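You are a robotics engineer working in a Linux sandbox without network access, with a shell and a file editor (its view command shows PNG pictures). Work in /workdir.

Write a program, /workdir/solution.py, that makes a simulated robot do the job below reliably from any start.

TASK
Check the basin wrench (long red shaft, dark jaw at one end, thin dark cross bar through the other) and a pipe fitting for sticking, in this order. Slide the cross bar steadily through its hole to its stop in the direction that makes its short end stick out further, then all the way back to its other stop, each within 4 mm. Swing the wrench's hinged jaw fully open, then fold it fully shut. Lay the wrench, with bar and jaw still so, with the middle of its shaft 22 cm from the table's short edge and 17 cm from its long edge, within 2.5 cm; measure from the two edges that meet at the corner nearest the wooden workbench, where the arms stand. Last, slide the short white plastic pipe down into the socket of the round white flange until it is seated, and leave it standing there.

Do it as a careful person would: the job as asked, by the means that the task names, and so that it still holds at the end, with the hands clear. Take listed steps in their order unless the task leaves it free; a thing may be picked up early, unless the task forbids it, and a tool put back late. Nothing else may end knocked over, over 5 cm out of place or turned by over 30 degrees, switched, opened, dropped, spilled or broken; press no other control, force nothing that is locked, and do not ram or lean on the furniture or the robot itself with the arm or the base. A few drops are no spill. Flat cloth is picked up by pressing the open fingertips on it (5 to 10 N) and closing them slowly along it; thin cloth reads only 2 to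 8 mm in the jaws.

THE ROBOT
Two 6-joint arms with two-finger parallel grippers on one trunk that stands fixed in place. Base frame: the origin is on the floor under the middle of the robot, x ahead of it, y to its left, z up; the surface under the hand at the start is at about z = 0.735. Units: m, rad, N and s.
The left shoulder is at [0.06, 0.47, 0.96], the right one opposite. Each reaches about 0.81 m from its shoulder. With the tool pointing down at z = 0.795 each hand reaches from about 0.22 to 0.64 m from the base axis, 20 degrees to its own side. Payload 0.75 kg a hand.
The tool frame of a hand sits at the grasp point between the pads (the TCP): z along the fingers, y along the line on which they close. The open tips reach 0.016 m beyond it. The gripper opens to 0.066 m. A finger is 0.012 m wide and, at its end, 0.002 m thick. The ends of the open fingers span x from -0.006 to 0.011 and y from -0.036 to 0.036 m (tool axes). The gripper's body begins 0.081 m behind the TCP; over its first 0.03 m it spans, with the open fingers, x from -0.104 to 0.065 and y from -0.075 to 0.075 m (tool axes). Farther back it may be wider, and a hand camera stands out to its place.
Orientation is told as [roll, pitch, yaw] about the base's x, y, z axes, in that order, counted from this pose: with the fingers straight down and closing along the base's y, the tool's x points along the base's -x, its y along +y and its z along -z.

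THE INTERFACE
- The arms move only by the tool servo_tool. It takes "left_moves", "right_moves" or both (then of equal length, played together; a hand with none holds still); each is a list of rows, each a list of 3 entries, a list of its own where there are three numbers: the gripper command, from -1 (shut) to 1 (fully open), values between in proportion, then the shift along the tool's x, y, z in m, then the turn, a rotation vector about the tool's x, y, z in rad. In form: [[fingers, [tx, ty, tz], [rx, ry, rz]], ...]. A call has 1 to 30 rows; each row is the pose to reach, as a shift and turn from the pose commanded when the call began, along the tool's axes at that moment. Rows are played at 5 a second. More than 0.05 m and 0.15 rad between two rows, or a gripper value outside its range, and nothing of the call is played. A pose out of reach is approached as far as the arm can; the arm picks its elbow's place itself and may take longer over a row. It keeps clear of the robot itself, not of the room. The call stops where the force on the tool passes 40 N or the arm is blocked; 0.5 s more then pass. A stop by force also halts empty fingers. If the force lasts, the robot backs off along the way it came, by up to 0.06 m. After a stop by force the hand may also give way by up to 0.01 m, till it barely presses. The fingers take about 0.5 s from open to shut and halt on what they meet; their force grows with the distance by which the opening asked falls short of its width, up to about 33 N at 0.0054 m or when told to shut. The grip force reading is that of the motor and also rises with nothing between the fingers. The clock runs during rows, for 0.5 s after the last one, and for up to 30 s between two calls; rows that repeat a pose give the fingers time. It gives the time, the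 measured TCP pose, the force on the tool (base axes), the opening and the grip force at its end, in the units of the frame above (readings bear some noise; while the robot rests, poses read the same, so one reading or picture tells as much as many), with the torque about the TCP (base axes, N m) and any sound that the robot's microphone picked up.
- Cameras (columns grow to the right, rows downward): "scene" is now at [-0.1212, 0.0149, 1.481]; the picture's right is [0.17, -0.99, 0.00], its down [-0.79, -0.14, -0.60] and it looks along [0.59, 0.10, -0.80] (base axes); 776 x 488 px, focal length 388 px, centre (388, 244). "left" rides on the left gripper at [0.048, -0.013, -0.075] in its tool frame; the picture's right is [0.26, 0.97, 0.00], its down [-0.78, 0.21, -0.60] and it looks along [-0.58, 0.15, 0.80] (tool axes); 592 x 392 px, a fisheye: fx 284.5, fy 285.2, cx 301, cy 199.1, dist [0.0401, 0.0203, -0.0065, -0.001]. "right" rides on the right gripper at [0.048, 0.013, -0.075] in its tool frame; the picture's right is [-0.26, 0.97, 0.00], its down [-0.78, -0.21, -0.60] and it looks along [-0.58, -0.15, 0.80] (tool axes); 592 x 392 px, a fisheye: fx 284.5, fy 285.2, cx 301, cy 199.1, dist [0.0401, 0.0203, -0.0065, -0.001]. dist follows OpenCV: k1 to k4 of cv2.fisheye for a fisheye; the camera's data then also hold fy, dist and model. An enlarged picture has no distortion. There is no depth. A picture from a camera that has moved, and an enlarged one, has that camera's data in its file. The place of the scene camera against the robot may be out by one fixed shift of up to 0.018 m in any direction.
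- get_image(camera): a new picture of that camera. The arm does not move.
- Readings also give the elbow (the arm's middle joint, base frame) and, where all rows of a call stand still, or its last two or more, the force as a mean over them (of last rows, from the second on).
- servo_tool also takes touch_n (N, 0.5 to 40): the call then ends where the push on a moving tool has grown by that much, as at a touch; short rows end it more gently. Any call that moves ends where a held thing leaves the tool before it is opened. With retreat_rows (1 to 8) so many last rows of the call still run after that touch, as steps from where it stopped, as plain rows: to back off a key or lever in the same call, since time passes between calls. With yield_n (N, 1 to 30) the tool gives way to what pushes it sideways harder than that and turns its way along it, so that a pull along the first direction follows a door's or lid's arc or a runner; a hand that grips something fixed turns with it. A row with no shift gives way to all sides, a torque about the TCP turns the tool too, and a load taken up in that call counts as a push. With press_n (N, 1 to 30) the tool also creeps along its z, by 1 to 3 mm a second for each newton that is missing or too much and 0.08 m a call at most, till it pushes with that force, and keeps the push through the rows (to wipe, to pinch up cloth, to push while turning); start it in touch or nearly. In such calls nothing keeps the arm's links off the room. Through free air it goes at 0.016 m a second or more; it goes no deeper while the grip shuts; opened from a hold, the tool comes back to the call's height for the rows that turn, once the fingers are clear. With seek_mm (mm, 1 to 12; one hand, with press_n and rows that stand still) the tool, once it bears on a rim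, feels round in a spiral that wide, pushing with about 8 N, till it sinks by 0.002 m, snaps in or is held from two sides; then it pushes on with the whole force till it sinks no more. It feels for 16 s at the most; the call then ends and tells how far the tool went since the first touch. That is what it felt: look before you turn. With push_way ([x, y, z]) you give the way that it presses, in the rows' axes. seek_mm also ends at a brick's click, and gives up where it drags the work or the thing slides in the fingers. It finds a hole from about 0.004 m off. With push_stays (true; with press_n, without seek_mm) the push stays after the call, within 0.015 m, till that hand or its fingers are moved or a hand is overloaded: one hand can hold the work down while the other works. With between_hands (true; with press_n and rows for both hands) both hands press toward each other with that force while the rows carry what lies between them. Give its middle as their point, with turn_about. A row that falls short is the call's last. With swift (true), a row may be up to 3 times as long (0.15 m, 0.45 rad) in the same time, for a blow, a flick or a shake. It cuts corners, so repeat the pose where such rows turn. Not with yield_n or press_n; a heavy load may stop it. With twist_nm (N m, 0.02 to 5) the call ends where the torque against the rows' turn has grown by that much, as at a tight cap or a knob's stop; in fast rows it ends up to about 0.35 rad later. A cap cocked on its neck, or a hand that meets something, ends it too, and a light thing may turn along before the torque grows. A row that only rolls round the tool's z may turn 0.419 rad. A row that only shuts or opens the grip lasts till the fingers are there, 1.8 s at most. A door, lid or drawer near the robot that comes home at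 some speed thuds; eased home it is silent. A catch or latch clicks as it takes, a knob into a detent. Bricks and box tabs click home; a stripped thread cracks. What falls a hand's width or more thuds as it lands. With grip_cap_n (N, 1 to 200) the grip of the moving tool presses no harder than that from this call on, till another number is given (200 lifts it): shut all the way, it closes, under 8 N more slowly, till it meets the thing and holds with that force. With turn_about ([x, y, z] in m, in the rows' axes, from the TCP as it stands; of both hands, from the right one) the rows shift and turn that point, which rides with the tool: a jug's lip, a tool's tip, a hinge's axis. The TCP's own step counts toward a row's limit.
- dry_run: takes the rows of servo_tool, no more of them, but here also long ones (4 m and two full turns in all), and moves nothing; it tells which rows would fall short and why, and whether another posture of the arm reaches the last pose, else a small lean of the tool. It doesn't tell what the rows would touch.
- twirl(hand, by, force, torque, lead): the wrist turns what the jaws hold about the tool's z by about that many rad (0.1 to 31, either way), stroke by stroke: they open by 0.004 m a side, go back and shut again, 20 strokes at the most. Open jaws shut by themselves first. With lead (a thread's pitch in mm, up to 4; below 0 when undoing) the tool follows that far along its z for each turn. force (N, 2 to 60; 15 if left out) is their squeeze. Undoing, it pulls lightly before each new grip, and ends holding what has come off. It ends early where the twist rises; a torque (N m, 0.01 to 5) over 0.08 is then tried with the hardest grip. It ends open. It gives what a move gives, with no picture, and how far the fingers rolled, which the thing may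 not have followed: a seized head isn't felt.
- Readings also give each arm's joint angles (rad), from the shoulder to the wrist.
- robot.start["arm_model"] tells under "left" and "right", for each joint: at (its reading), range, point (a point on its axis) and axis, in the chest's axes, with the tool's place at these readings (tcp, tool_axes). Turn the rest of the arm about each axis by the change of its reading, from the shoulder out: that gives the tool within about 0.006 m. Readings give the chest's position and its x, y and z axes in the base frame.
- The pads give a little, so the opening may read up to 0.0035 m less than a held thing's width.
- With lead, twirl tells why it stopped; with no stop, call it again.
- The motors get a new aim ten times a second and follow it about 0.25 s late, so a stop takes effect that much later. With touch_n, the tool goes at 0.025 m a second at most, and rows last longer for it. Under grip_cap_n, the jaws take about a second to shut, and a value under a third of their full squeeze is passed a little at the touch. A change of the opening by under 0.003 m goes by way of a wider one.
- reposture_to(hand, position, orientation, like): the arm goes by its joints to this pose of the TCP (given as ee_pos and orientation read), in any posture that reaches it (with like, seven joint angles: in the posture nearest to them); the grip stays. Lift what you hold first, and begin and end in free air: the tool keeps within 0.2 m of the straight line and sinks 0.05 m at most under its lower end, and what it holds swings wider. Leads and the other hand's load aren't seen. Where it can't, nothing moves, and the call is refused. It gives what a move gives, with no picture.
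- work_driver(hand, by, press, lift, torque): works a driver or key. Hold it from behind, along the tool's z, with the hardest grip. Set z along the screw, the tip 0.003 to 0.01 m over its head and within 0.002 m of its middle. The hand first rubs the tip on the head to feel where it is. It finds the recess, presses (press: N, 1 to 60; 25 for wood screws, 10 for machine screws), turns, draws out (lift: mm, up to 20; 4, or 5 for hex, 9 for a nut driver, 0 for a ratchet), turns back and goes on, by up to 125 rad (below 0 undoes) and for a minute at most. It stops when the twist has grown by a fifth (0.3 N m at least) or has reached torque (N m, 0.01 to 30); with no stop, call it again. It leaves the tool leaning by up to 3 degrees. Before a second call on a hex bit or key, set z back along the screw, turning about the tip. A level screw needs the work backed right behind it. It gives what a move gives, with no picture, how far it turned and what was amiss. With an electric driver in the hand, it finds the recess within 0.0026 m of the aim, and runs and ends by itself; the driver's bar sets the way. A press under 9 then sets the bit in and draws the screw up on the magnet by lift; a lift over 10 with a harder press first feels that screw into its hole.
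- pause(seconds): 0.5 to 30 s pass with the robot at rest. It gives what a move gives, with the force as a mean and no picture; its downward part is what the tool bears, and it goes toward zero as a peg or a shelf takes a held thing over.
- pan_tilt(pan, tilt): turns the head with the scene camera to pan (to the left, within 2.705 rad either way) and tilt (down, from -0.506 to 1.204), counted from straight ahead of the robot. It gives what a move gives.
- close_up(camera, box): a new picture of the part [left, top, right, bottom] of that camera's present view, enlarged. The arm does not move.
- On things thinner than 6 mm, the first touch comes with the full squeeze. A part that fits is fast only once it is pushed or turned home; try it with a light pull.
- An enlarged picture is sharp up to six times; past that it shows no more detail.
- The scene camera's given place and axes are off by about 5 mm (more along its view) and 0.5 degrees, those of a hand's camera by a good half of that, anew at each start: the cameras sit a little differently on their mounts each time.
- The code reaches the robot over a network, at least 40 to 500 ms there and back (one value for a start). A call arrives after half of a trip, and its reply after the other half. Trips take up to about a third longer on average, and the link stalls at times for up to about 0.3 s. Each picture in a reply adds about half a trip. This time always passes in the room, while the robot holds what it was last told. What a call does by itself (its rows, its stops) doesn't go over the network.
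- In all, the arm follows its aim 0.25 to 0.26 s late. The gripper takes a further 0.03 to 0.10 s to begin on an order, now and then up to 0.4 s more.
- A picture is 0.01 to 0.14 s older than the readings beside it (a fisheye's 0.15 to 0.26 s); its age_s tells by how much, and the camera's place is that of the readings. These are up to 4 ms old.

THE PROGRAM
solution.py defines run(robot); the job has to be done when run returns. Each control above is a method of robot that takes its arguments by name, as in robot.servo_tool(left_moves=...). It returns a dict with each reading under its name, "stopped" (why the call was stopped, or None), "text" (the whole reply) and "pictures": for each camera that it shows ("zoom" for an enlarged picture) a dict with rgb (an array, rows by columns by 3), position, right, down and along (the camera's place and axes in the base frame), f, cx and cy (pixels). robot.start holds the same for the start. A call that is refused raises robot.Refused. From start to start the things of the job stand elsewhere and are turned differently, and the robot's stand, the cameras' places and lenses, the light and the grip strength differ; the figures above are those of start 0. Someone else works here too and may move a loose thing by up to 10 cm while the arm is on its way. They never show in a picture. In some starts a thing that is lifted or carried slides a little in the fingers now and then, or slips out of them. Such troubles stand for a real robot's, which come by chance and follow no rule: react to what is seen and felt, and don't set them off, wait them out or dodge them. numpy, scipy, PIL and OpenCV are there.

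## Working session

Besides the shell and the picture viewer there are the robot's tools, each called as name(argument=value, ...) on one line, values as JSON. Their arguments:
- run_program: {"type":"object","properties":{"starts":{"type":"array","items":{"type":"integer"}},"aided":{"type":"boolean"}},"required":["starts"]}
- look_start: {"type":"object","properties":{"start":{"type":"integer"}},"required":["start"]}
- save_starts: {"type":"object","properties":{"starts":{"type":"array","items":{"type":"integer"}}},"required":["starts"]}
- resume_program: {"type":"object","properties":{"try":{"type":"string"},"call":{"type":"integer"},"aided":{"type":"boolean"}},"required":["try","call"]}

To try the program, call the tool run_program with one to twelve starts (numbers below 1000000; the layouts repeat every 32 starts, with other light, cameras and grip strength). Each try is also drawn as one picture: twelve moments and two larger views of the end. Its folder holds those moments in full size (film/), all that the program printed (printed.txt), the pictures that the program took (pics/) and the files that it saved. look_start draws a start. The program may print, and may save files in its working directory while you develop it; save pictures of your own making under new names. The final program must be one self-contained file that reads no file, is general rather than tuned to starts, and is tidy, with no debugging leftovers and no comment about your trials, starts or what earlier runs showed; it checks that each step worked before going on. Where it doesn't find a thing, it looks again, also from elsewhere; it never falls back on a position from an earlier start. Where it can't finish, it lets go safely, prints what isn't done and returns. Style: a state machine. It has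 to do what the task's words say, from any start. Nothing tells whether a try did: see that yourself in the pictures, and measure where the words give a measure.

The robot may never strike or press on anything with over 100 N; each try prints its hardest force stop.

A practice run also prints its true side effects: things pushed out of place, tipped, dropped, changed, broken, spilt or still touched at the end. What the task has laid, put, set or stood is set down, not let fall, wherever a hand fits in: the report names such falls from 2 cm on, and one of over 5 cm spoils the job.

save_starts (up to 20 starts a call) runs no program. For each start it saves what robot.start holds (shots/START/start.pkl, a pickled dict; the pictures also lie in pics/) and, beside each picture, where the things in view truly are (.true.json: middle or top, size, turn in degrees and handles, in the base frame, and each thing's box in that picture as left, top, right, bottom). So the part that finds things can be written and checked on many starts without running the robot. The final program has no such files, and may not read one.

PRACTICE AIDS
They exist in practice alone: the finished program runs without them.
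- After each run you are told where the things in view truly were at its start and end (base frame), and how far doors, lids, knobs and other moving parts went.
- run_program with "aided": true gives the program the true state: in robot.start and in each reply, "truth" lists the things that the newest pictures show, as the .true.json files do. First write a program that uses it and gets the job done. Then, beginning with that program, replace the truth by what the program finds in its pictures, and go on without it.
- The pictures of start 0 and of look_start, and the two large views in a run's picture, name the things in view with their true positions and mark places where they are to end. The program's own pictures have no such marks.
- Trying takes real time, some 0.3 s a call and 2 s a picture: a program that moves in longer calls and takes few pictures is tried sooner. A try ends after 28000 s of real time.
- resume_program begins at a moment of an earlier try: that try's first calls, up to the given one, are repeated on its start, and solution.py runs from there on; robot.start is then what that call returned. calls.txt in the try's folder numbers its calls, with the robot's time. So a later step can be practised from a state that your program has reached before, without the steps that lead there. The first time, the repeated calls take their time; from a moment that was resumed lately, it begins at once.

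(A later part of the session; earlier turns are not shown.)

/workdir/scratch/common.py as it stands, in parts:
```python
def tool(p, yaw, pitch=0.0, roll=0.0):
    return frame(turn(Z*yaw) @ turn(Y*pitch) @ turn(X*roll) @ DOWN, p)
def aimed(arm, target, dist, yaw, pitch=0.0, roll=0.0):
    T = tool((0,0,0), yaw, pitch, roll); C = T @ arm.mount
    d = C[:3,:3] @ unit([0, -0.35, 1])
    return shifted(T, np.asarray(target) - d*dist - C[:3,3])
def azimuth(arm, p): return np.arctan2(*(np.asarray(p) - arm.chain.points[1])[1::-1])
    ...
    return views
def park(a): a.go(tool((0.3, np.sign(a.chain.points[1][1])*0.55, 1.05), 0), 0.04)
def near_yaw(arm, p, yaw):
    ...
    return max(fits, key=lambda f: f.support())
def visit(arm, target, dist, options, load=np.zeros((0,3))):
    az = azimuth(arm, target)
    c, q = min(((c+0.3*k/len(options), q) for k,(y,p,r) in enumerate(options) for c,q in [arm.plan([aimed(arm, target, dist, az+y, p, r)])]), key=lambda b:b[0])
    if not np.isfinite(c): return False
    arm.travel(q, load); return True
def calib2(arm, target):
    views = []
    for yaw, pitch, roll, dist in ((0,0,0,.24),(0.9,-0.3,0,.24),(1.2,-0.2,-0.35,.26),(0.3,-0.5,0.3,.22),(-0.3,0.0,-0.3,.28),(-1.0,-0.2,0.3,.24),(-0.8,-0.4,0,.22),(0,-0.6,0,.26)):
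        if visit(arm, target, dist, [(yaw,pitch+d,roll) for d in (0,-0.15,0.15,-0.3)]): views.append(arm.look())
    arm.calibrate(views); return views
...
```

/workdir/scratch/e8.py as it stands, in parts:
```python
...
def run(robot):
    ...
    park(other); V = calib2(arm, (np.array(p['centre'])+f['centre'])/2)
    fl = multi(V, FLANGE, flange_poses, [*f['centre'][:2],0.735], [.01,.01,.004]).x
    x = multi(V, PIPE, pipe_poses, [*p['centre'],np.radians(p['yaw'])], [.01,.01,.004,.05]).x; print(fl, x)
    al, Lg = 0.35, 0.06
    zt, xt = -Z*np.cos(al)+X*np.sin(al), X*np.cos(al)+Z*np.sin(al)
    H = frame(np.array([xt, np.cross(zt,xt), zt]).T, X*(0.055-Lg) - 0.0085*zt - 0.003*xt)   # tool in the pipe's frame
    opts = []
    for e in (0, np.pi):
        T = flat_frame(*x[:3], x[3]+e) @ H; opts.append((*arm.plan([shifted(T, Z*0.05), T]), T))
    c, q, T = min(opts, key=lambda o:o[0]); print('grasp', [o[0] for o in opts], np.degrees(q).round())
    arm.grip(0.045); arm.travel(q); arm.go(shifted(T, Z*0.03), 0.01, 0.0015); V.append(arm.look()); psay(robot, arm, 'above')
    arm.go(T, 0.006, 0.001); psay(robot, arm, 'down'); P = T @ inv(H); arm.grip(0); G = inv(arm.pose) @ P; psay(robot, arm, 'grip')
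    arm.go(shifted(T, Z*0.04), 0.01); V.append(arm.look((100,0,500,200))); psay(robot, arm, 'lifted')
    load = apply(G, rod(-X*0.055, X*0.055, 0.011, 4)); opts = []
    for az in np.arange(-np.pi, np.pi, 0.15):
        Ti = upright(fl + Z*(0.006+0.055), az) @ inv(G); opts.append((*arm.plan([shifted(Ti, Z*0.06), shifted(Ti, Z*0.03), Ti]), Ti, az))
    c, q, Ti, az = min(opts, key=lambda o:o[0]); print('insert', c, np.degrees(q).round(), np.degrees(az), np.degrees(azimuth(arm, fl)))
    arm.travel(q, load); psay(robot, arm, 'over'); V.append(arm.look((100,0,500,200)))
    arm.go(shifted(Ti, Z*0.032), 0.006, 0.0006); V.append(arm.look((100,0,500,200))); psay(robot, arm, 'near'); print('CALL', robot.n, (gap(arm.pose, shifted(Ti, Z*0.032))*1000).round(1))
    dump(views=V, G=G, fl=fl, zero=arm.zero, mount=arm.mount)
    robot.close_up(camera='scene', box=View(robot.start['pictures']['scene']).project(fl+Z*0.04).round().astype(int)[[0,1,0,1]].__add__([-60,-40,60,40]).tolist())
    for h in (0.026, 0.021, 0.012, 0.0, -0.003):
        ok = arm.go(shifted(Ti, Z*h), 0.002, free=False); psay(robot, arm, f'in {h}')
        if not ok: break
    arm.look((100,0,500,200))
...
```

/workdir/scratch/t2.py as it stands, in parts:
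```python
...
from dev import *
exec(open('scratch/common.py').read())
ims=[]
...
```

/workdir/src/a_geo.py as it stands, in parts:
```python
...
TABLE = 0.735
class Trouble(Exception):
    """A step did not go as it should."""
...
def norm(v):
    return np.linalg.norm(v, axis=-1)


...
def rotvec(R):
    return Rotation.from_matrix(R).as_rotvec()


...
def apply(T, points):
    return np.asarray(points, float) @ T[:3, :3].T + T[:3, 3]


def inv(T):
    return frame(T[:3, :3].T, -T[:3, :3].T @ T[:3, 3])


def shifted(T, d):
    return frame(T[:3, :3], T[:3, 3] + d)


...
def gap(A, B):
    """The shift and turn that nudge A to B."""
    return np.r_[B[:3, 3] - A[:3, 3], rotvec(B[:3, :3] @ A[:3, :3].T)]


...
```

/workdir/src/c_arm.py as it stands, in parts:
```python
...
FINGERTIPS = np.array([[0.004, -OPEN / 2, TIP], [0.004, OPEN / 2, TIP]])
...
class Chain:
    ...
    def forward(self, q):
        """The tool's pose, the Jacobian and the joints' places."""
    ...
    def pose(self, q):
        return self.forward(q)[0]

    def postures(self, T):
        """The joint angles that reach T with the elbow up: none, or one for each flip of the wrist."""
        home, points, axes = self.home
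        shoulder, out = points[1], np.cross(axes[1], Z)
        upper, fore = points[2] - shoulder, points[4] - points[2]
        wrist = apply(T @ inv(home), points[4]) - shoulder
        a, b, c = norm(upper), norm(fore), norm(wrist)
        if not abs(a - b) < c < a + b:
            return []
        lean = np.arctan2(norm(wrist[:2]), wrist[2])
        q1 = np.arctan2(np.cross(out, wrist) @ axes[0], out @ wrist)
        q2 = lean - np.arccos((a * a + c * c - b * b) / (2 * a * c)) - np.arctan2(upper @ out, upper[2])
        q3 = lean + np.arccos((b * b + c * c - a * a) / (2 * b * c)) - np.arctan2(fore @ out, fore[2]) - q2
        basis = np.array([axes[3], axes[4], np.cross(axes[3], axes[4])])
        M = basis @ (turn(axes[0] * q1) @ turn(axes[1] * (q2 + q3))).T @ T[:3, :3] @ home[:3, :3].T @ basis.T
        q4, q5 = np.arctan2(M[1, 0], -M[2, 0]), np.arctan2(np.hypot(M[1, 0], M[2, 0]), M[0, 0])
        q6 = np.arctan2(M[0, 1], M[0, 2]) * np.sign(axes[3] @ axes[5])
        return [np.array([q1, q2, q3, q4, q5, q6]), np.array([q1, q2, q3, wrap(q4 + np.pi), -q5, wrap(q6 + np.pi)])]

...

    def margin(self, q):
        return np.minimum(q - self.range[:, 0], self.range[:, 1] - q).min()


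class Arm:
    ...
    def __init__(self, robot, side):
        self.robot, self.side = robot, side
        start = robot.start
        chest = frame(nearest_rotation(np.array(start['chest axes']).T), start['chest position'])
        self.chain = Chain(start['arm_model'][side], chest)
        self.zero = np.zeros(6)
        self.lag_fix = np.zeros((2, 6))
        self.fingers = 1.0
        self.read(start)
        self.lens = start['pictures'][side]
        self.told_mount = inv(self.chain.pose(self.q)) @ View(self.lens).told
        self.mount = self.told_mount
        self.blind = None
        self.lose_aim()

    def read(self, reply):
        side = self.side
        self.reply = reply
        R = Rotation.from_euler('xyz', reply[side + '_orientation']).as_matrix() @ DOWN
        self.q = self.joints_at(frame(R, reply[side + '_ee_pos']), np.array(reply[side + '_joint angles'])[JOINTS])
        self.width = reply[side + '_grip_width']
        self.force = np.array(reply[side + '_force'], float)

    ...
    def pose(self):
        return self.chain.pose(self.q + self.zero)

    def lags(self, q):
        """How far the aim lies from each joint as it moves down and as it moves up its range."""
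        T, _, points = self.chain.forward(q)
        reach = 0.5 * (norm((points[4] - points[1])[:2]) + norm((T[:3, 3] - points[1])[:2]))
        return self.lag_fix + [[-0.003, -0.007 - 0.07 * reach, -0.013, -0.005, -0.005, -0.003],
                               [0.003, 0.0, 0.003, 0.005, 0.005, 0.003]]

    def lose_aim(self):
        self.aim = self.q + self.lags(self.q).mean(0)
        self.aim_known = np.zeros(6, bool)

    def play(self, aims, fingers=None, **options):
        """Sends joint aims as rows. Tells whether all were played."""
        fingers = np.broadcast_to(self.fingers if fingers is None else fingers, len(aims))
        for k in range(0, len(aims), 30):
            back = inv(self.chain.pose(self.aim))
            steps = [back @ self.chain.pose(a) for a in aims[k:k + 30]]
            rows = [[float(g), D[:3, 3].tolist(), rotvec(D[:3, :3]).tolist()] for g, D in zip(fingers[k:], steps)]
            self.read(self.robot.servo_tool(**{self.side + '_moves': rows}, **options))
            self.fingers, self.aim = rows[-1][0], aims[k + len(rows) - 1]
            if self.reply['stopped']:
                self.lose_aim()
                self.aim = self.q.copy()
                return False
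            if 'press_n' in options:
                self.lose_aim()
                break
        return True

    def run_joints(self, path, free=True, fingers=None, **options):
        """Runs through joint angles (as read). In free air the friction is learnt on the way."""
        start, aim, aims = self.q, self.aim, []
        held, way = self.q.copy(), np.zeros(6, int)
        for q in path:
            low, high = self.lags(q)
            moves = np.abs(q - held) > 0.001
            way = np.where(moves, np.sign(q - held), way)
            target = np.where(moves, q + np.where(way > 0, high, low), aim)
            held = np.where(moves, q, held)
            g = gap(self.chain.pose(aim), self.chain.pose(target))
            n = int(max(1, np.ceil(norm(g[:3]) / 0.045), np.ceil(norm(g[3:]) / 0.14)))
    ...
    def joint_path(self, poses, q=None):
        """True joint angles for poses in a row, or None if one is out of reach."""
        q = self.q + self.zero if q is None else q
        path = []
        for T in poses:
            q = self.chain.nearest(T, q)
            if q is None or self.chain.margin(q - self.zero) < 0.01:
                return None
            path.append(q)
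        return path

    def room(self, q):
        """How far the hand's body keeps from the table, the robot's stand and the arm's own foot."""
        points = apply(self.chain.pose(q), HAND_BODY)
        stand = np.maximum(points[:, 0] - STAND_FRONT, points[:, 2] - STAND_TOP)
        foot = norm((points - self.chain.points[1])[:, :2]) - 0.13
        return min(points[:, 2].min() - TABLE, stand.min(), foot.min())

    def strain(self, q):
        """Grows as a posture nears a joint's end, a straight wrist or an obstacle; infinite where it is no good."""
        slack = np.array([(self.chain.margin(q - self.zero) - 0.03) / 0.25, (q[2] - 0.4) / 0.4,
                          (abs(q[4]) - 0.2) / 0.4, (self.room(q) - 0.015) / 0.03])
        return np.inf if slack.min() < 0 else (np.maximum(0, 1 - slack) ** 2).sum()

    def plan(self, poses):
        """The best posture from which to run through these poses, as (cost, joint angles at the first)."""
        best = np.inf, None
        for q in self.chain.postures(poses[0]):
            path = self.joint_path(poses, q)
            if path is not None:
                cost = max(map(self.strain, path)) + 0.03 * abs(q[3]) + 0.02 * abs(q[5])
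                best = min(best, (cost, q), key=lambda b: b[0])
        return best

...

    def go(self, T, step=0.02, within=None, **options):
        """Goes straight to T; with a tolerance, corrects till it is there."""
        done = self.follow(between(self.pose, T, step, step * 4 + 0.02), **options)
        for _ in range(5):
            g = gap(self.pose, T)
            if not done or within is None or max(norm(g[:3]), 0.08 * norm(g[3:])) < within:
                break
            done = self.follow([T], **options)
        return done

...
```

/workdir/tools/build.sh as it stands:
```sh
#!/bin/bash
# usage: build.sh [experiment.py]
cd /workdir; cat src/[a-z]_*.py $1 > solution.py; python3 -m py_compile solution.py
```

```bash
cd /workdir; python3 - <<'E'
s=open('src/c_arm.py').read()
s=s.replace('''    def postures(self, T):
        """The joint angles that reach T with the elbow up: none, or one for each flip of the wrist."""''','''    def posture(self, T):
        """The joint angles that reach T with the elbow up and the wrist bent forward, or None."""''')
s=s.replace("            return []\n        lean","            return None\n        lean")
a=s.index("        return [np.array([q1, q2"); b=s.index("    def margin(self, q):")
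s=s[:a]+"        return np.array([q1, q2, q3, q4, q5, q6])\n\n"+s[b:]
a=s.index("    def lags(self, q):"); b=s.index("    def room(self, q):")
s=s[:a]+'''    def lags(self, q):
        """How far the aim must lie from each joint to move it down, and to move it up its range."""
        T, _, points = self.chain.forward(q)
        reach = 0.5 * (norm((points[4] - points[1])[:2]) + norm((T[:3, 3] - points[1])[:2]))
        return np.array([[-0.003, -0.007 - 0.07 * reach, -0.013, -0.005, -0.005, -0.003],
                         [0.003, 0.0, 0.003, 0.005, 0.005, 0.003]]) + np.outer([-0.5, 0.5], self.extra_friction)

    def play(self, aims, fingers=None, **options):
        """Sends joint aims as rows. Tells whether all were played."""
        fingers = np.broadcast_to(self.fingers if fingers is None else fingers, len(aims))
        for k in range(0, len(aims), 30):
            back = inv(self.chain.pose(self.aim))
            steps = [back @ self.chain.pose(a) for a in aims[k:k + 30]]
            rows = [[float(g), D[:3, 3].tolist(), rotvec(D[:3, :3]).tolist()] for g, D in zip(fingers[k:], steps)]
            self.read(self.robot.servo_tool(**{self.side + '_moves': rows}, **options))
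            self.fingers, self.aim = rows[-1][0], aims[k + len(rows) - 1]
            if self.reply['stopped']:
                self.aim, self.last_way = self.q.copy(), np.zeros(6)
                return False
        return True

    def run_joints(self, path, free=True, fingers=None, **options):
        """Runs through true joint angles. In free air, where the arm ends tells the friction."""
        aim, aims = self.aim, []
        held, way = self.q.copy(), np.zeros(6)
        for q in np.array(path) - self.zero:
            low, high = self.lags(q)
            moves = np.abs(q - held) > 0.001
            way = np.where(moves, np.sign(q - held), way)
            held = np.where(moves, q, held)
            target = np.where(moves, q + np.where(way > 0, high, low), aim)
            g = gap(self.chain.pose(aim), self.chain.pose(target))
            n = int(max(1, np.ceil(norm(g[:3]) / 0.045), np.ceil(norm(g[3:]) / 0.135)))
            aims += list(np.linspace(aim, target, n + 1)[1:])
            aim = target
        done = self.play(aims + [aim], fingers, **options)
        if done and free:
            error = (self.aim - self.q - np.where(way > 0, *self.lags(self.q)[::-1])) * np.abs(way)
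            self.extra_friction += 0.3 * np.clip(error * way, -0.01, 0.01) * (way * self.last_way < 0)
            self.extra_friction = np.clip(self.extra_friction, -0.005, 0.02)
            self.aim = np.where(way != 0, self.q + np.where(way > 0, *self.lags(self.q)[::-1]), self.aim)
        self.last_way = np.where(way != 0, way * (done and free), self.last_way)
        return done

'''+s[b:]
s=s.replace("        self.lag_fix = np.zeros((2, 6))\n","        self.extra_friction, self.last_way = np.zeros((2, 6))\n")
s=s.replace("        self.blind = None\n        self.lose_aim()\n","        self.blind = None\n        self.aim = self.q + self.lags(self.q).mean(0)\n")
a=s.index("    def plan(self, poses):"); b=s.index("    def go(self")
s=s[:a]+'''    def joint_path(self, poses):
        """True joint angles for poses in a row, or None if the arm cannot run through them."""
        path = [self.chain.posture(T) for T in poses]
        if any(q is None or self.chain.margin(q - self.zero) < 0.005 for q in path):
            return None
        return path if len(path) < 2 or np.abs(np.diff(path, axis=0)).max() < 2.5 else None

    def cost(self, poses):
        """How awkward it is to run through these poses; infinite if it cannot be done."""
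        path = self.joint_path(poses)
        return np.inf if path is None else max(map(self.strain, path))

    def travel(self, T, load=np.zeros((0, 3))):
        """Goes to T by turning the joints evenly; the shoulder keeps hand and load (points in the tool's frame) above things."""
        def heights(q):
            return np.array([apply(self.chain.pose(q), np.vstack([FINGERTIPS, load]))[:, 2].min() - TABLE, self.room(q)])

        goal = self.joint_path([T])
        if goal is None:
            raise Trouble('a pose is out of the %s arm\\'s reach' % self.side)
        start, end = self.q + self.zero, goal[0]
        floor = np.minimum([0.06, 0.05], np.minimum(heights(start), heights(end)))
        distance = max(norm(gap(self.pose, T)[:3]) / 0.035, norm(end - start) / 0.13)
        n = int(distance * (1.5 if len(load) else 1)) + 3
        ease = (1 - np.cos(np.linspace(0, np.pi, n + 1)[1:])) / 4 + np.linspace(0, 0.5, n + 1)[1:]
        path = start + np.outer(ease, end - start)
        for q in path[:-1]:
            while (heights(q) < floor).any() and q[1] > -0.8:
                q[1] -= 0.005
        if not self.run_joints(path):
            raise Trouble('the %s arm was stopped on its way' % self.side)

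    def follow(self, poses, **options):
        path = self.joint_path([self.pose] + poses)
        if path is None:
            raise Trouble('a pose is out of the %s arm\\'s reach' % self.side)
        return self.run_joints(path[1:], **options)

'''+s[b:]
s=s.replace("(abs(q[4]) - 0.2) / 0.4","(q[4] - 0.2) / 0.4")
open('src/c_arm.py','w').write(s)
s=open('scratch/common.py').read()
a=s.index("def visit("); b=s.index("def calib2")
s=s[:a]+'''def visit(arm, target, dist, options, load=np.zeros((0,3))):
    az = azimuth(arm, target)
    c, T = min(((arm.cost([T])+0.3*k/len(options), T) for k,(y,p,r) in enumerate(options) for T in [aimed(arm, target, dist, az+y, p, r)]), key=lambda b:b[0])
    if not np.isfinite(c): return False
    arm.travel(T, load); return True
'''+s[b:]
s=s.replace("a.go(tool((0.3, np.sign(a.chain.points[1][1])*0.55, 1.05), 0), 0.04)","a.travel(tool((0.3, np.sign(a.chain.points[1][1])*0.55, 1.05), 0))")
open('scratch/common.py','w').write(s)
s=open('scratch/e8.py').read()
s=s.replace("opts.append((*arm.plan([shifted(T, Z*0.05), T]), T))","opts.append((arm.cost([shifted(T, Z*0.05), T]), T))").replace("c, q, T = min(opts, key=lambda o:o[0]);","c, T = min(opts, key=lambda o:o[0]); q = arm.chain.posture(T);").replace("arm.travel(q);","arm.travel(shifted(T, Z*0.05));")
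s=s.replace("(*arm.plan([shifted(Ti, Z*0.06), shifted(Ti, Z*0.03), Ti]), Ti, az)","(arm.cost([shifted(Ti, Z*0.06), shifted(Ti, Z*0.03), Ti]), Ti, az)").replace("c, q, Ti, az = min(opts, key=lambda o:o[0]);","c, Ti, az = min(opts, key=lambda o:o[0]); q = arm.chain.posture(Ti);").replace("arm.travel(q, load)","arm.travel(shifted(Ti, Z*0.06), load)")
s+="    print((arm.extra_friction*1000).round(1))\n"
open('scratch/e8.py','w').write(s)
E
tools/build.sh "scratch/common.py scratch/e8.py"
```

```text
(no output)
```

run_program(starts=[25], aided=true)

```text
start 25: the program ran to its end; ended at 103 s after 43 calls; force stops 0; side effects: none; picture: runs/016_start25/film.png
truly, at the start (base frame, m): wrench cross bar middle [0.267, 0.055, 0.744], slid to 0.008 (shut 0.0, open 0.03); wrench jaw middle [0.486, 0.222, 0.746], turned to 0.2 degrees (shut 0.0, open 60.0); basin wrench middle [0.377, 0.127, 0.745], turned 46.0 degrees; white pipe stub middle [0.403, -0.055, 0.746], turned 77.0 degrees; socket flange middle [0.511, 0.026, 0.751], turned -45.0 degrees; bagged supply tube middle [0.379, 0.251, 0.745], turned 43.0 degrees; large roller wheel middle [0.537, 0.104, 0.747], turned to 0.7 degrees (shut 0.0, open 360.0); rubber eraser block middle [0.552, -0.177, 0.747], turned 35.0 degrees; brad box middle [0.604, 0.317, 0.746], turned 108.0 degrees; square key middle [0.58, -0.175, 0.742], turned -56.0 degrees; carpenter pencil middle [0.604, -0.139, 0.741], turned 27.0 degrees; rubber stopper middle [0.574, -0.202, 0.746], turned 45.0 degrees; midget wrench pouch middle [0.622, 0.021, 0.738], turned 44.0 degrees; steel coupler middle [0.604, -0.177, 0.744], turned 45.0 degrees; rubber washer middle [0.623, -0.156, 0.74], turned 45.0 degrees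; large socket middle [0.636, -0.143, 0.748], turned 45.0 degrees
truly, at the end (base frame, m): wrench cross bar middle [0.267, 0.055, 0.744], slid to 0.008 (shut 0.0, open 0.03); wrench jaw middle [0.486, 0.222, 0.746], turned to 0.2 degrees (shut 0.0, open 60.0); basin wrench middle [0.377, 0.127, 0.745], turned 46.0 degrees; white pipe stub middle [0.513, 0.026, 0.796], turned -17.0 degrees; socket flange middle [0.513, 0.026, 0.751], turned -46.0 degrees; large roller wheel middle [0.537, 0.104, 0.747], turned to 0.7 degrees (shut 0.0, open 360.0); midget wrench pouch middle [0.622, 0.021, 0.738], turned 44.0 degrees; spline roller middle [0.625, 0.099, 0.747], turned -3.0 degrees; thin wrench middle [0.695, -0.052, 0.745], turned 41.0 degrees; medium wrench middle [0.708, -0.058, 0.742], turned 45.0 degrees; tote tray middle [0.732, -0.108, 0.763], turned 48.0 degrees; small roller wheel middle [0.713, 0.095, 0.747], turned to 0.4 degrees (shut 0.0, open 360.0); large screwdriver middle [0.639, 0.158, 0.748], turned 153.0 degrees; torpedo level middle [0.683, 0.198, 0.747], turned 136.0 degrees; pocket screwdriver middle [0.7, -0.229, 0.744], turned 41.0 degrees; bagged supply tube middle [0.379, 0.251, 0.745], turned 43.0 degrees
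truly, parts that move: wrench cross bar slides from 0 (shut) to 30 (open) mm: 8 at the start, 8 to 8 on the way, 8 at the end; wrench jaw turns from 0 (shut) to 60 (open) degrees: 0.2 at the start, 0.2 to 0.2 on the way, 0.2 at the end; large roller wheel turns from 0 (shut) to 360 (open) degrees: 0.7 at the start, 0.7 to 0.7 on the way, 0.7 at the end; small roller wheel turns from 0 (shut) to 360 (open) degrees: 0.4 at the start, 0.4 to 0.4 on the way, 0.4 at the end
calibrated right 762 True [-0.   -0.02 -0.13  0.6   0.4  -0.31] [  6.7   0.8 -10.2] [-0.12 -0.33  0.01] 0.11
[0.51029243 0.02875164 0.73314526] [ 0.40193782 -0.0536407   0.74415321  1.34817596]
grasp [np.float64(0.011789061361315063), inf] [ 46.  43.  90.  20.  32. 134.]
above [ 0.3991 -0.0648  0.7799] F [0.1 0.4 6.6] w 0.0452  P ([0.403, -0.055, 0.746], 77.0, 0, [0.735, 0.756]) F ([0.511, 0.026, 0.751], 0)
down [ 0.3999 -0.0645  0.7515] F [13.9 12.2 -7.7] w 0.0452  P ([0.403, -0.055, 0.746], 77.0, 0, [0.735, 0.756]) F ([0.511, 0.026, 0.751], 0)
grip [ 0.3996 -0.0646  0.7517] F [10.  10.3 -2.6] w 0.0194  P ([0.404, -0.055, 0.746], 77.0, 1, [0.735, 0.757]) F ([0.511, 0.026, 0.751], 0)
lifted [ 0.4006 -0.065   0.7894] F [-0.6  0.5 -9.5] w 0.0194  P ([0.405, -0.056, 0.784], 77.0, 1, [0.773, 0.795]) F ([0.511, 0.026, 0.751], 0)
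insert 0.08710945022659104 [  40.   55.   79.  126.   35. -142.] -111.24506458430125 47.92875882983793
over [0.5075 0.0208 0.866 ] F [-10.1  -7.5   7.1] w 0.0193  P ([0.511, 0.024, 0.853], 69.0, 90, [0.798, 0.908]) F ([0.511, 0.026, 0.751], 0)
near [0.5075 0.0215 0.8378] F [-11.1  -7.7   7.6] w 0.0193  P ([0.511, 0.025, 0.825], 95.0, 90, [0.77, 0.88]) F ([0.511, 0.026, 0.751], 0)
CALL 33 [-0.1  0.2 -0.5 -3.8 -1.8  1.2]
in 0.026 [0.5075 0.0212 0.8313] F [-10.4  -8.5   7.5] w 0.0193  P ([0.511, 0.024, 0.818], 99.0, 90, [0.763, 0.873]) F ([0.511, 0.025, 0.751], 0)
in 0.021 [0.5069 0.0226 0.8272] F [-7.5 -9.4  5.9] w 0.0193  P ([0.511, 0.026, 0.814], 23.0, 90, [0.759, 0.869]) F ([0.511, 0.025, 0.751], 0)
in 0.012 [0.5062 0.0225 0.8178] F [-10.9  -8.4   8.1] w 0.0193  P ([0.51, 0.025, 0.805], -109.0, 90, [0.75, 0.86]) F ([0.51, 0.026, 0.751], 0)
in 0.0 [0.5083 0.0232 0.8091] F [-5.  -5.1  7. ] w 0.0193  P ([0.512, 0.026, 0.796], 60.0, 90, [0.741, 0.851]) F ([0.512, 0.026, 0.751], 0)
in -0.003 [0.5088 0.0224 0.8092] F [-1.1 -1.4  8.4] w 0.0193  P ([0.513, 0.026, 0.796], 73.0, 91, [0.741, 0.851]) F ([0.513, 0.026, 0.751], 0)
end [ 0.4922 -0.0203  0.8276] F [ 12.4  11.2 -11.5] w 0.0446  P ([0.513, 0.026, 0.796], -17.0, 90, [0.741, 0.851]) F ([0.513, 0.026, 0.751], 0)
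[ 1.6 -0.4 -4.2 -5.  -1.3 -5. ]
```

```bash
cd /workdir; ls; ls src scratch tools runs; wc -l src/*.py scratch/*.py tools/*.py; cat src/a_geo.py
```

```text
__pycache__
pics
runs
scratch
shots
solution.py
src
start0
tools
runs:
002_start1
004_start28
005_start5
006_start0
007_start28
008_start28
008_start4
008_start5
009_start4
009_start9
010_start24
010_start9
011_start5
011_start9
012_start14
013_start14
013_start3
014_start14
014_start25
015_start25
015_start6
016_start25

scratch:
008_start28.png
008_start28_ba.pkl
008_start28_fit.pkl
008_start4.png
008_start4_ba.pkl
008_start4_fit.pkl
008_start5_ba.pkl
a.png
a3.py
b.png
ba.py
c1.py
common.py
e1.py
e2.py
e3.py
e4.py
e5.py
e6.py
e7.py
e8.py
f1.py
f2.py
g1.py
g2.py
g3.py
g4.py
h1.py
m0.png
m1.png
m2.png
m3.png
o1.py
o28.txt
o4.txt
o5.txt
p1.py
p2.py
p3.py
t1.py
t2.py
t3.py
w1.py
w2.py

src:
a_geo.py
b_fit.py
c_arm.py
d_things.py
z_dev.py

tools:
base.py
build.sh
dev.py
eng.py
kin.py
load.py
models.py
mont.py
tab.py
  152 src/a_geo.py
  132 src/b_fit.py
  292 src/c_arm.py
   51 src/d_things.py
   20 src/z_dev.py
   14 scratch/a3.py
   60 scratch/ba.py
   21 scratch/c1.py
   58 scratch/common.py
   21 scratch/e1.py
   23 scratch/e2.py
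   29 scratch/e3.py
   19 scratch/e4.py
   32 scratch/e5.py
   23 scratch/e6.py
   12 scratch/e7.py
   33 scratch/e8.py
   11 scratch/f1.py
   14 scratch/f2.py
   24 scratch/g1.py
    7 scratch/g2.py
   46 scratch/g3.py
   42 scratch/g4.py
   21 scratch/h1.py
   15 scratch/o1.py
   15 scratch/p1.py
   17 scratch/p2.py
   15 scratch/p3.py
   11 scratch/t1.py
   17 scratch/t2.py
    9 scratch/t3.py
   12 scratch/w1.py
   47 scratch/w2.py
   66 tools/base.py
   31 tools/dev.py
  122 tools/eng.py
   23 tools/kin.py
   15 tools/load.py
   49 tools/models.py
    8 tools/mont.py
   14 tools/tab.py
 1643 total
import copy
import time

import cv2
import numpy as np
from scipy.optimize import least_squares
from scipy.spatial.transform import Rotation

X, Y, Z = np.eye(3)
DOWN = np.diag([-1.0, 1.0, -1.0])
TABLE = 0.735


class Trouble(Exception):
    """A step did not go as it should."""


# ---------------------------------------------------------------- geometry

def norm(v):
    return np.linalg.norm(v, axis=-1)


def unit(v):
    v = np.asarray(v, float)
    return v / (norm(v)[..., None] + 1e-12)


def turn(rotvec):
    return cv2.Rodrigues(np.array(rotvec, float))[0]


def rotvec(R):
    return Rotation.from_matrix(R).as_rotvec()


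def nearest_rotation(M):
    u, _, vt = np.linalg.svd(M)
    return u @ vt


def frame(R=np.eye(3), p=(0, 0, 0)):
    T = np.eye(4)
    T[:3, :3], T[:3, 3] = R, p
    return T


def flat_frame(x, y, z, yaw):
    return frame(turn(Z * yaw), (x, y, z))


def yaw_of(T):
    return np.arctan2(T[1, 0], T[0, 0])


def wrap(angle):
    return (angle + np.pi) % (2 * np.pi) - np.pi


def apply(T, points):
    return np.asarray(points, float) @ T[:3, :3].T + T[:3, 3]


def inv(T):
    return frame(T[:3, :3].T, -T[:3, :3].T @ T[:3, 3])


def shifted(T, d):
    return frame(T[:3, :3], T[:3, 3] + d)


def nudged(T, x):
    """T shifted by x[:3] and turned about its own origin by x[3:], both in the outer axes."""
    return frame(turn(x[3:6]) @ T[:3, :3], T[:3, 3] + x[:3])


def swung(T, point, rotation):
    """T turned about a point."""
    R = turn(rotation)
    return frame(R, point - R @ point) @ T


def gap(A, B):
    """The shift and turn that nudge A to B."""
    return np.r_[B[:3, 3] - A[:3, 3], rotvec(B[:3, :3] @ A[:3, :3].T)]


def between(A, B, step=0.01, angle=0.05):
    """Poses on the straight way from A to B, without A."""
    g = gap(A, B)
    n = int(max(1, np.ceil(norm(g[:3]) / step), np.ceil(norm(g[3:]) / angle)))
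    return [nudged(A, g * i / n) for i in range(1, n + 1)]


def ring(centre, axis, radius, n=32):
    a = unit(axis)
    u = unit(np.cross(a, Z if abs(a[2]) < 0.9 else X))
    t = np.linspace(0, 2 * np.pi, n, endpoint=False)[:, None]
    return np.asarray(centre, float) + radius * (np.cos(t) * u + np.sin(t) * np.cross(a, u))


def rod(a, b, radius, n=32):
    d = np.subtract(b, a)
    return np.vstack([ring(a, d, radius, n), ring(b, d, radius, n)])


def prism(outline, z0, z1):
    return np.array([(x, y, z) for x, y in outline for z in (z0, z1)], float)


class View:
    """An enlarged (undistorted) picture with its camera."""

    def __init__(self, data):
        self.rgb = data['rgb']
        self.f = float(data['f'])
        self.centre = np.array([data['cx'], data['cy']], float)
        axes = np.array([data['right'], data['down'], data['along']], float).T
        self.told = frame(nearest_rotation(axes), data['position'])
        self.pose = self.told
        self.joints = None
        self.blind = None
        self.features = None

    @property
    def eye(self):
        return self.pose[:3, 3]

    def local(self, points):
        return (np.asarray(points, float) - self.eye) @ self.pose[:3, :3]

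    def project(self, points):
        q = self.local(points)
        return q[..., :2] / np.maximum(q[..., 2:], 0.01) * self.f + self.centre

    def local_ray(self, uv):
        m = (np.asarray(uv, float) - self.centre) / self.f
        return unit(np.concatenate([m, np.ones(m.shape[:-1] + (1,))], -1))

    def hit(self, uv, z):
        d = self.local_ray(uv) @ self.pose[:3, :3].T
        return self.eye + d * ((z - self.eye[2]) / d[..., 2])[..., None]

    def shows(self, uv, margin=3):
        size = np.array(self.rgb.shape[1::-1])
        ok = ((uv > margin) & (uv < size - 1 - margin)).all(-1)
        if self.blind is not None:
            i = np.clip(np.round(uv), 0, size - 1).astype(int)
            ok &= ~self.blind[i[..., 1], i[..., 0]]
        return ok
```

```bash
cd /workdir; cat src/b_fit.py; cat src/d_things.py; cat src/z_dev.py
```

```text
# ---------------------------------------------------------------- fitting models to pictures

RED, DARK, PALE = 0, 1, 2


def edge_features(view):
    """Redness, darkness and faint brightness, each in units of a clear edge's slope."""
    if view.features is None:
        L = np.log(cv2.GaussianBlur(view.rgb.astype(np.float32), (0, 0), 1.0) + 6)
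        light = L.mean(2)
        view.features = np.dstack([(L[..., 0] - L[..., 1]) / 0.06, -light / 0.025, light / 0.006])
    return view.features


def depth_in(hull, points):
    """How far 2D points lie inside a convex polygon (negative outside)."""
    e = unit(np.roll(hull, -1, 0) - hull)
    d = points[:, None] - hull
    return (e[:, 0] * d[..., 1] - e[:, 1] * d[..., 0]).min(1)


def along_polygon(corners, step):
    sides = np.roll(corners, -1, 0) - corners
    ends = np.r_[0, np.cumsum(norm(sides))]
    s = np.arange(step / 2, ends[-1], step)
    i = np.searchsorted(ends, s, 'right') - 1
    tangents = unit(sides[i])
    return corners[i] + tangents * (s - ends[i])[:, None], tangents


def outline(view, bodies, poses):
    """Visible edge points as rows of body, point, tangent (in the body's frame) and kind.

    A body is a list of convex parts (corners, kind, spacing of edge points, solid). A part that is not
    solid is a mere rim, hidden only by later bodies."""
    hulls = []
    for b, (parts, T) in enumerate(zip(bodies, poses)):
        for corners, kind, step, solid in parts:
            uv = view.project(apply(T, corners))
            i = cv2.convexHull(uv.astype(np.float32), returnPoints=False).ravel()
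            hulls.append((b, corners[i], uv[i], kind, step, solid))
    rows = [np.zeros((0, 8))]
    for n, (b, corners, _, kind, step, solid) in enumerate(hulls):
        if not step or len(corners) < 3:
            continue
        points, tangents = along_polygon(corners, step)
        world = apply(poses[b], points)
        uv = view.project(world)
        ok = (view.local(world)[:, 2] > 0.03) & view.shows(uv)
        for m, other in enumerate(hulls):
            if m != n and other[5] and len(other[2]) > 2 and (solid or other[0] > b):
                ok &= depth_in(other[2], uv) < -0.05
        rows.append(np.c_[np.full(len(uv), b), points, tangents, np.full(len(uv), kind)][ok])
    return np.vstack(rows)


def placed(samples, poses, ahead=0.0):
    world = np.empty((len(samples), 3))
    for b, T in enumerate(poses):
        mine = samples[:, 0] == b
        world[mine] = apply(T, samples[mine, 1:4] + ahead * samples[mine, 4:7])
    return world


def find_edges(view, samples, poses, reach):
    """For each edge point: pixel, normal, pixels per metre, and the offsets and strengths of nearby edges."""
    world = placed(samples, poses)
    uv = view.project(world)
    tangent = view.project(placed(samples, poses, 0.001)) - uv
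    normal = unit(np.c_[tangent[:, 1], -tangent[:, 0]])
    scale = view.f / view.local(world)[:, 2]
    span = int(np.clip(reach * np.median(scale), 4, 90))
    steps = np.arange(-span - 2, span + 3)
    kind = samples[:, 7].astype(int)
    profile = 0
    for k in np.linspace(-1, 1, 7):
        mid = uv + tangent * k * np.where(kind == RED, 4.0, 0.8)[:, None]
        q = (mid[:, None] + steps[:, None] * normal[:, None]).astype(np.float32)
        strip = cv2.remap(edge_features(view), q[..., 0], q[..., 1], cv2.INTER_LINEAR, borderMode=cv2.BORDER_REPLICATE)
        profile = profile + strip[np.arange(len(uv)), :, kind] / 7
    slope = (profile[:, :-2] - profile[:, 2:]) / 2
    slope = np.where((kind == PALE)[:, None], np.abs(slope), slope)
    a, b, c = slope[:, :-2], slope[:, 1:-1], slope[:, 2:]
    peak = (b > a) & (b >= c) & (b > 0.3)
    strength = np.where(peak, b * b / (1 + b * b), 0)
    offset = steps[2:-2] + np.where(peak, 0.5 * (a - c) / np.minimum(a - 2 * b + c, -1e-6), 0)
    best = np.argsort(-strength, 1)[:, :6]
    return uv, normal, scale, np.take_along_axis(offset, best, 1), np.take_along_axis(strength, best, 1)


class Fit:
    """Moves a model till its outline lies on the pictures' edges.

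    poses_of(x) gives the bodies' poses; spread tells how far each part of x may be from the guess."""

    def __init__(self, views, bodies, poses_of, guess, spread, reaches=(0.008, 0.004, 0.002)):
        guess, spread = np.array(guess, float), np.array(spread, float)
        free = np.flatnonzero(spread > 0)
        prior = np.diag(spread[free] ** -2.0)
        self.x, self.doubt = guess.copy(), spread.copy()
        self.body, self.hit = np.zeros((2, 0))
        for reach in reaches:
            poses = poses_of(self.x)
            moved = [poses_of(self.x + 1e-5 * (np.arange(len(guess)) == j)) for j in free]
            rows = []
            for v, view in enumerate(views):
                samples = outline(view, bodies, poses)
                if len(samples):
                    uv, normal, scale, offset, strength = find_edges(view, samples, poses, reach)
                    J = np.stack([((view.project(placed(samples, m)) - uv) * normal).sum(1) / 1e-5 for m in moved], 1)
                    rows.append((J, offset, strength, scale, samples[:, 0], np.c_[np.full(len(uv), v), uv, normal]))
            if not rows:
                return
            J, offset, strength, scale, self.body, self.marks = (np.concatenate(c) for c in zip(*rows))
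            dx = np.zeros(len(free))
            for s in np.geomspace(reach / 2, max(reach / 10, 0.0002), 14):
                sigma = np.maximum(s * scale, 0.8)
                w = strength * np.exp(-0.5 * ((offset - (J @ dx)[:, None]) / sigma[:, None]) ** 2)
                w *= (0.3 / sigma ** 2 / (w.sum(1) + 0.15))[:, None]
                A = prior + J.T @ (J * w.sum(1)[:, None])
                dx = np.linalg.solve(A, J.T @ (w * offset).sum(1) + prior @ (guess - self.x)[free])
            self.x[free] += dx
            self.doubt[free] = np.sqrt(np.diag(np.linalg.inv(A)))
            near = np.abs(offset - (J @ dx)[:, None]) < np.maximum(0.0007 * scale, 1.5)[:, None]
            self.hit = (strength * near).max(1)

    def support(self, body=None, least=12):
        """The share of a body's outline that lies on edges; 0 if too little of it is in view."""
        hit = self.hit if body is None else self.hit[self.body == body]
        return hit.sum() / max(len(hit), least) if len(hit) >= least / 2 else 0.0


# ---------------------------------------------------------------- the things

# The wrench's frame: origin in the shaft's middle, x toward the jaw, y toward the bar's long end.
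SHAFT_RADIUS = 0.0088
BAR_TRAVEL = 0.030
BAR_LINE = np.array([[-0.1210, -0.0224], [-0.1231, -0.007], [-0.1238, 0.016], [-0.1248, 0.034],
                     [-0.1277, 0.054], [-0.1341, 0.076], [-0.1432, 0.0996]])
JAW_TRAVEL = np.radians(60)
JAW_PIVOT = np.array([0.1408, 0.0039, 0.001])


def wrench_bodies():
    line = np.c_[BAR_LINE, np.full(len(BAR_LINE), -0.001)]
    shaft = [(rod([-0.14, 0, -0.001], [0.126, 0, 0.001], SHAFT_RADIUS), RED, 0.003, True),
             (prism([(0.125, -0.0082), (0.1396, -0.0082), (0.1396, 0.0082), (0.125, 0.0082)], -0.01, 0.012), DARK, 0.0015, True)]
    bar = [(rod(a, b, 0.0043, 16), DARK, 0.002, True) for a, b in zip(line, line[1:])]
    bar.append((rod(line[0], line[0] + 0.0047 * unit(line[0] - line[1]), 0.0063, 24), DARK, 0.001, True))
    back = [(0.0008, 0.0122), (0.0109, 0.0082), (0.0121, -0.0307), (0.0026, -0.0399), (0.0002, -0.029)]
    hook = [(0.0026, -0.0399), (-0.0131, -0.0352), (-0.0142, -0.0196), (0.0002, -0.018)]
    jaw = [(prism(part, -0.0087, 0.0087), DARK, 0.0015, True) for part in (back, hook)]
    return [shaft, bar, jaw]


WRENCH = wrench_bodies()


def wrench_poses(x):
    """The poses of shaft, bar and jaw for x, y, z, yaw, the bar's slide and the jaw's angle."""
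    T = flat_frame(*x[:4])
    return [T, T @ frame(p=-Y * x[4]), T @ frame(turn(Z * x[5]), JAW_PIVOT)]


# The pipe's frame: origin in its middle, x along it. The flange's frame: origin under its middle.
PIPE_LENGTH, PIPE_RADIUS = 0.110, 0.01065
PLATE_RADIUS, PLATE_TOP = 0.045, 0.006
BOSS_RADIUS, BOSS_TOP, BORE_RADIUS = 0.0164, 0.032, 0.0116
PIPE = [[(rod(-X * PIPE_LENGTH / 2, X * PIPE_LENGTH / 2, PIPE_RADIUS), PALE, 0.002, True)]]
FLANGE = [[(ring(Z * PLATE_TOP, Z, PLATE_RADIUS, 48), PALE, 0.003, False)],
          [(rod(Z * PLATE_TOP, Z * BOSS_TOP, BOSS_RADIUS), PALE, 0.002, True),
           (ring(Z * BOSS_TOP, Z, BOSS_RADIUS), PALE, 0.002, False),
           (ring(Z * BOSS_TOP, Z, BORE_RADIUS), PALE, 0.001, False)]]


def pipe_poses(x):
    return [flat_frame(*x[:4])]


def flange_poses(x):
    return [frame(p=x[:3])] * 2


import pickle
np.set_printoptions(suppress=True, linewidth=200)
def log(*a): print(*a)
def truth(reply, name):
    for t in reply.get('truth', []):
        if t['name'] == name: return t
class Spy:
    def __init__(s, robot): s.r = robot; s.start = robot.start; s.Refused = robot.Refused; s.n = 0; s.last = robot.start; s.f = open('trace.txt', 'w')
    def __getattr__(s, name):
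        def call(**kw):
            r = getattr(s.r, name)(**kw); s.n += 1; s.last = r
            side = 'left' if 'left_moves' in kw or kw.get('hand') == 'left' else 'right'
            opts = {k: (np.degrees(v).round().astype(int).tolist() if k == 'like' else v) for k, v in kw.items() if not k.endswith('_moves') and k not in ('position', 'orientation')}
            extra = [l for l in r['text'].split('\n') if not l.startswith(('t:', 'left_', 'right_', 'chest', 'head', 'left joints', 'right joints'))]
            s.f.write(f"{s.n} {name} {opts} t={r.get('t')} " + (f"{side} p={r[side+'_ee_pos']} o={r[side+'_orientation']} F={r[side+'_force']} T={r[side+'_ft_torque']} w={r[side+'_grip_width']} g={r[side+'_grasp_force']} " if 'left_ee_pos' in r else '') + ' | '.join(extra)[:400] + '\n'); s.f.flush()
            return r
        return call
def state(reply):
    w, b, j = (truth(reply, n) for n in ('basin wrench', 'wrench cross bar', 'wrench jaw'))
    return f"W {w and (w['centre'], w['yaw'], w['tilt'])} bar {b and b['now']} jaw {j and j['now']}"
```

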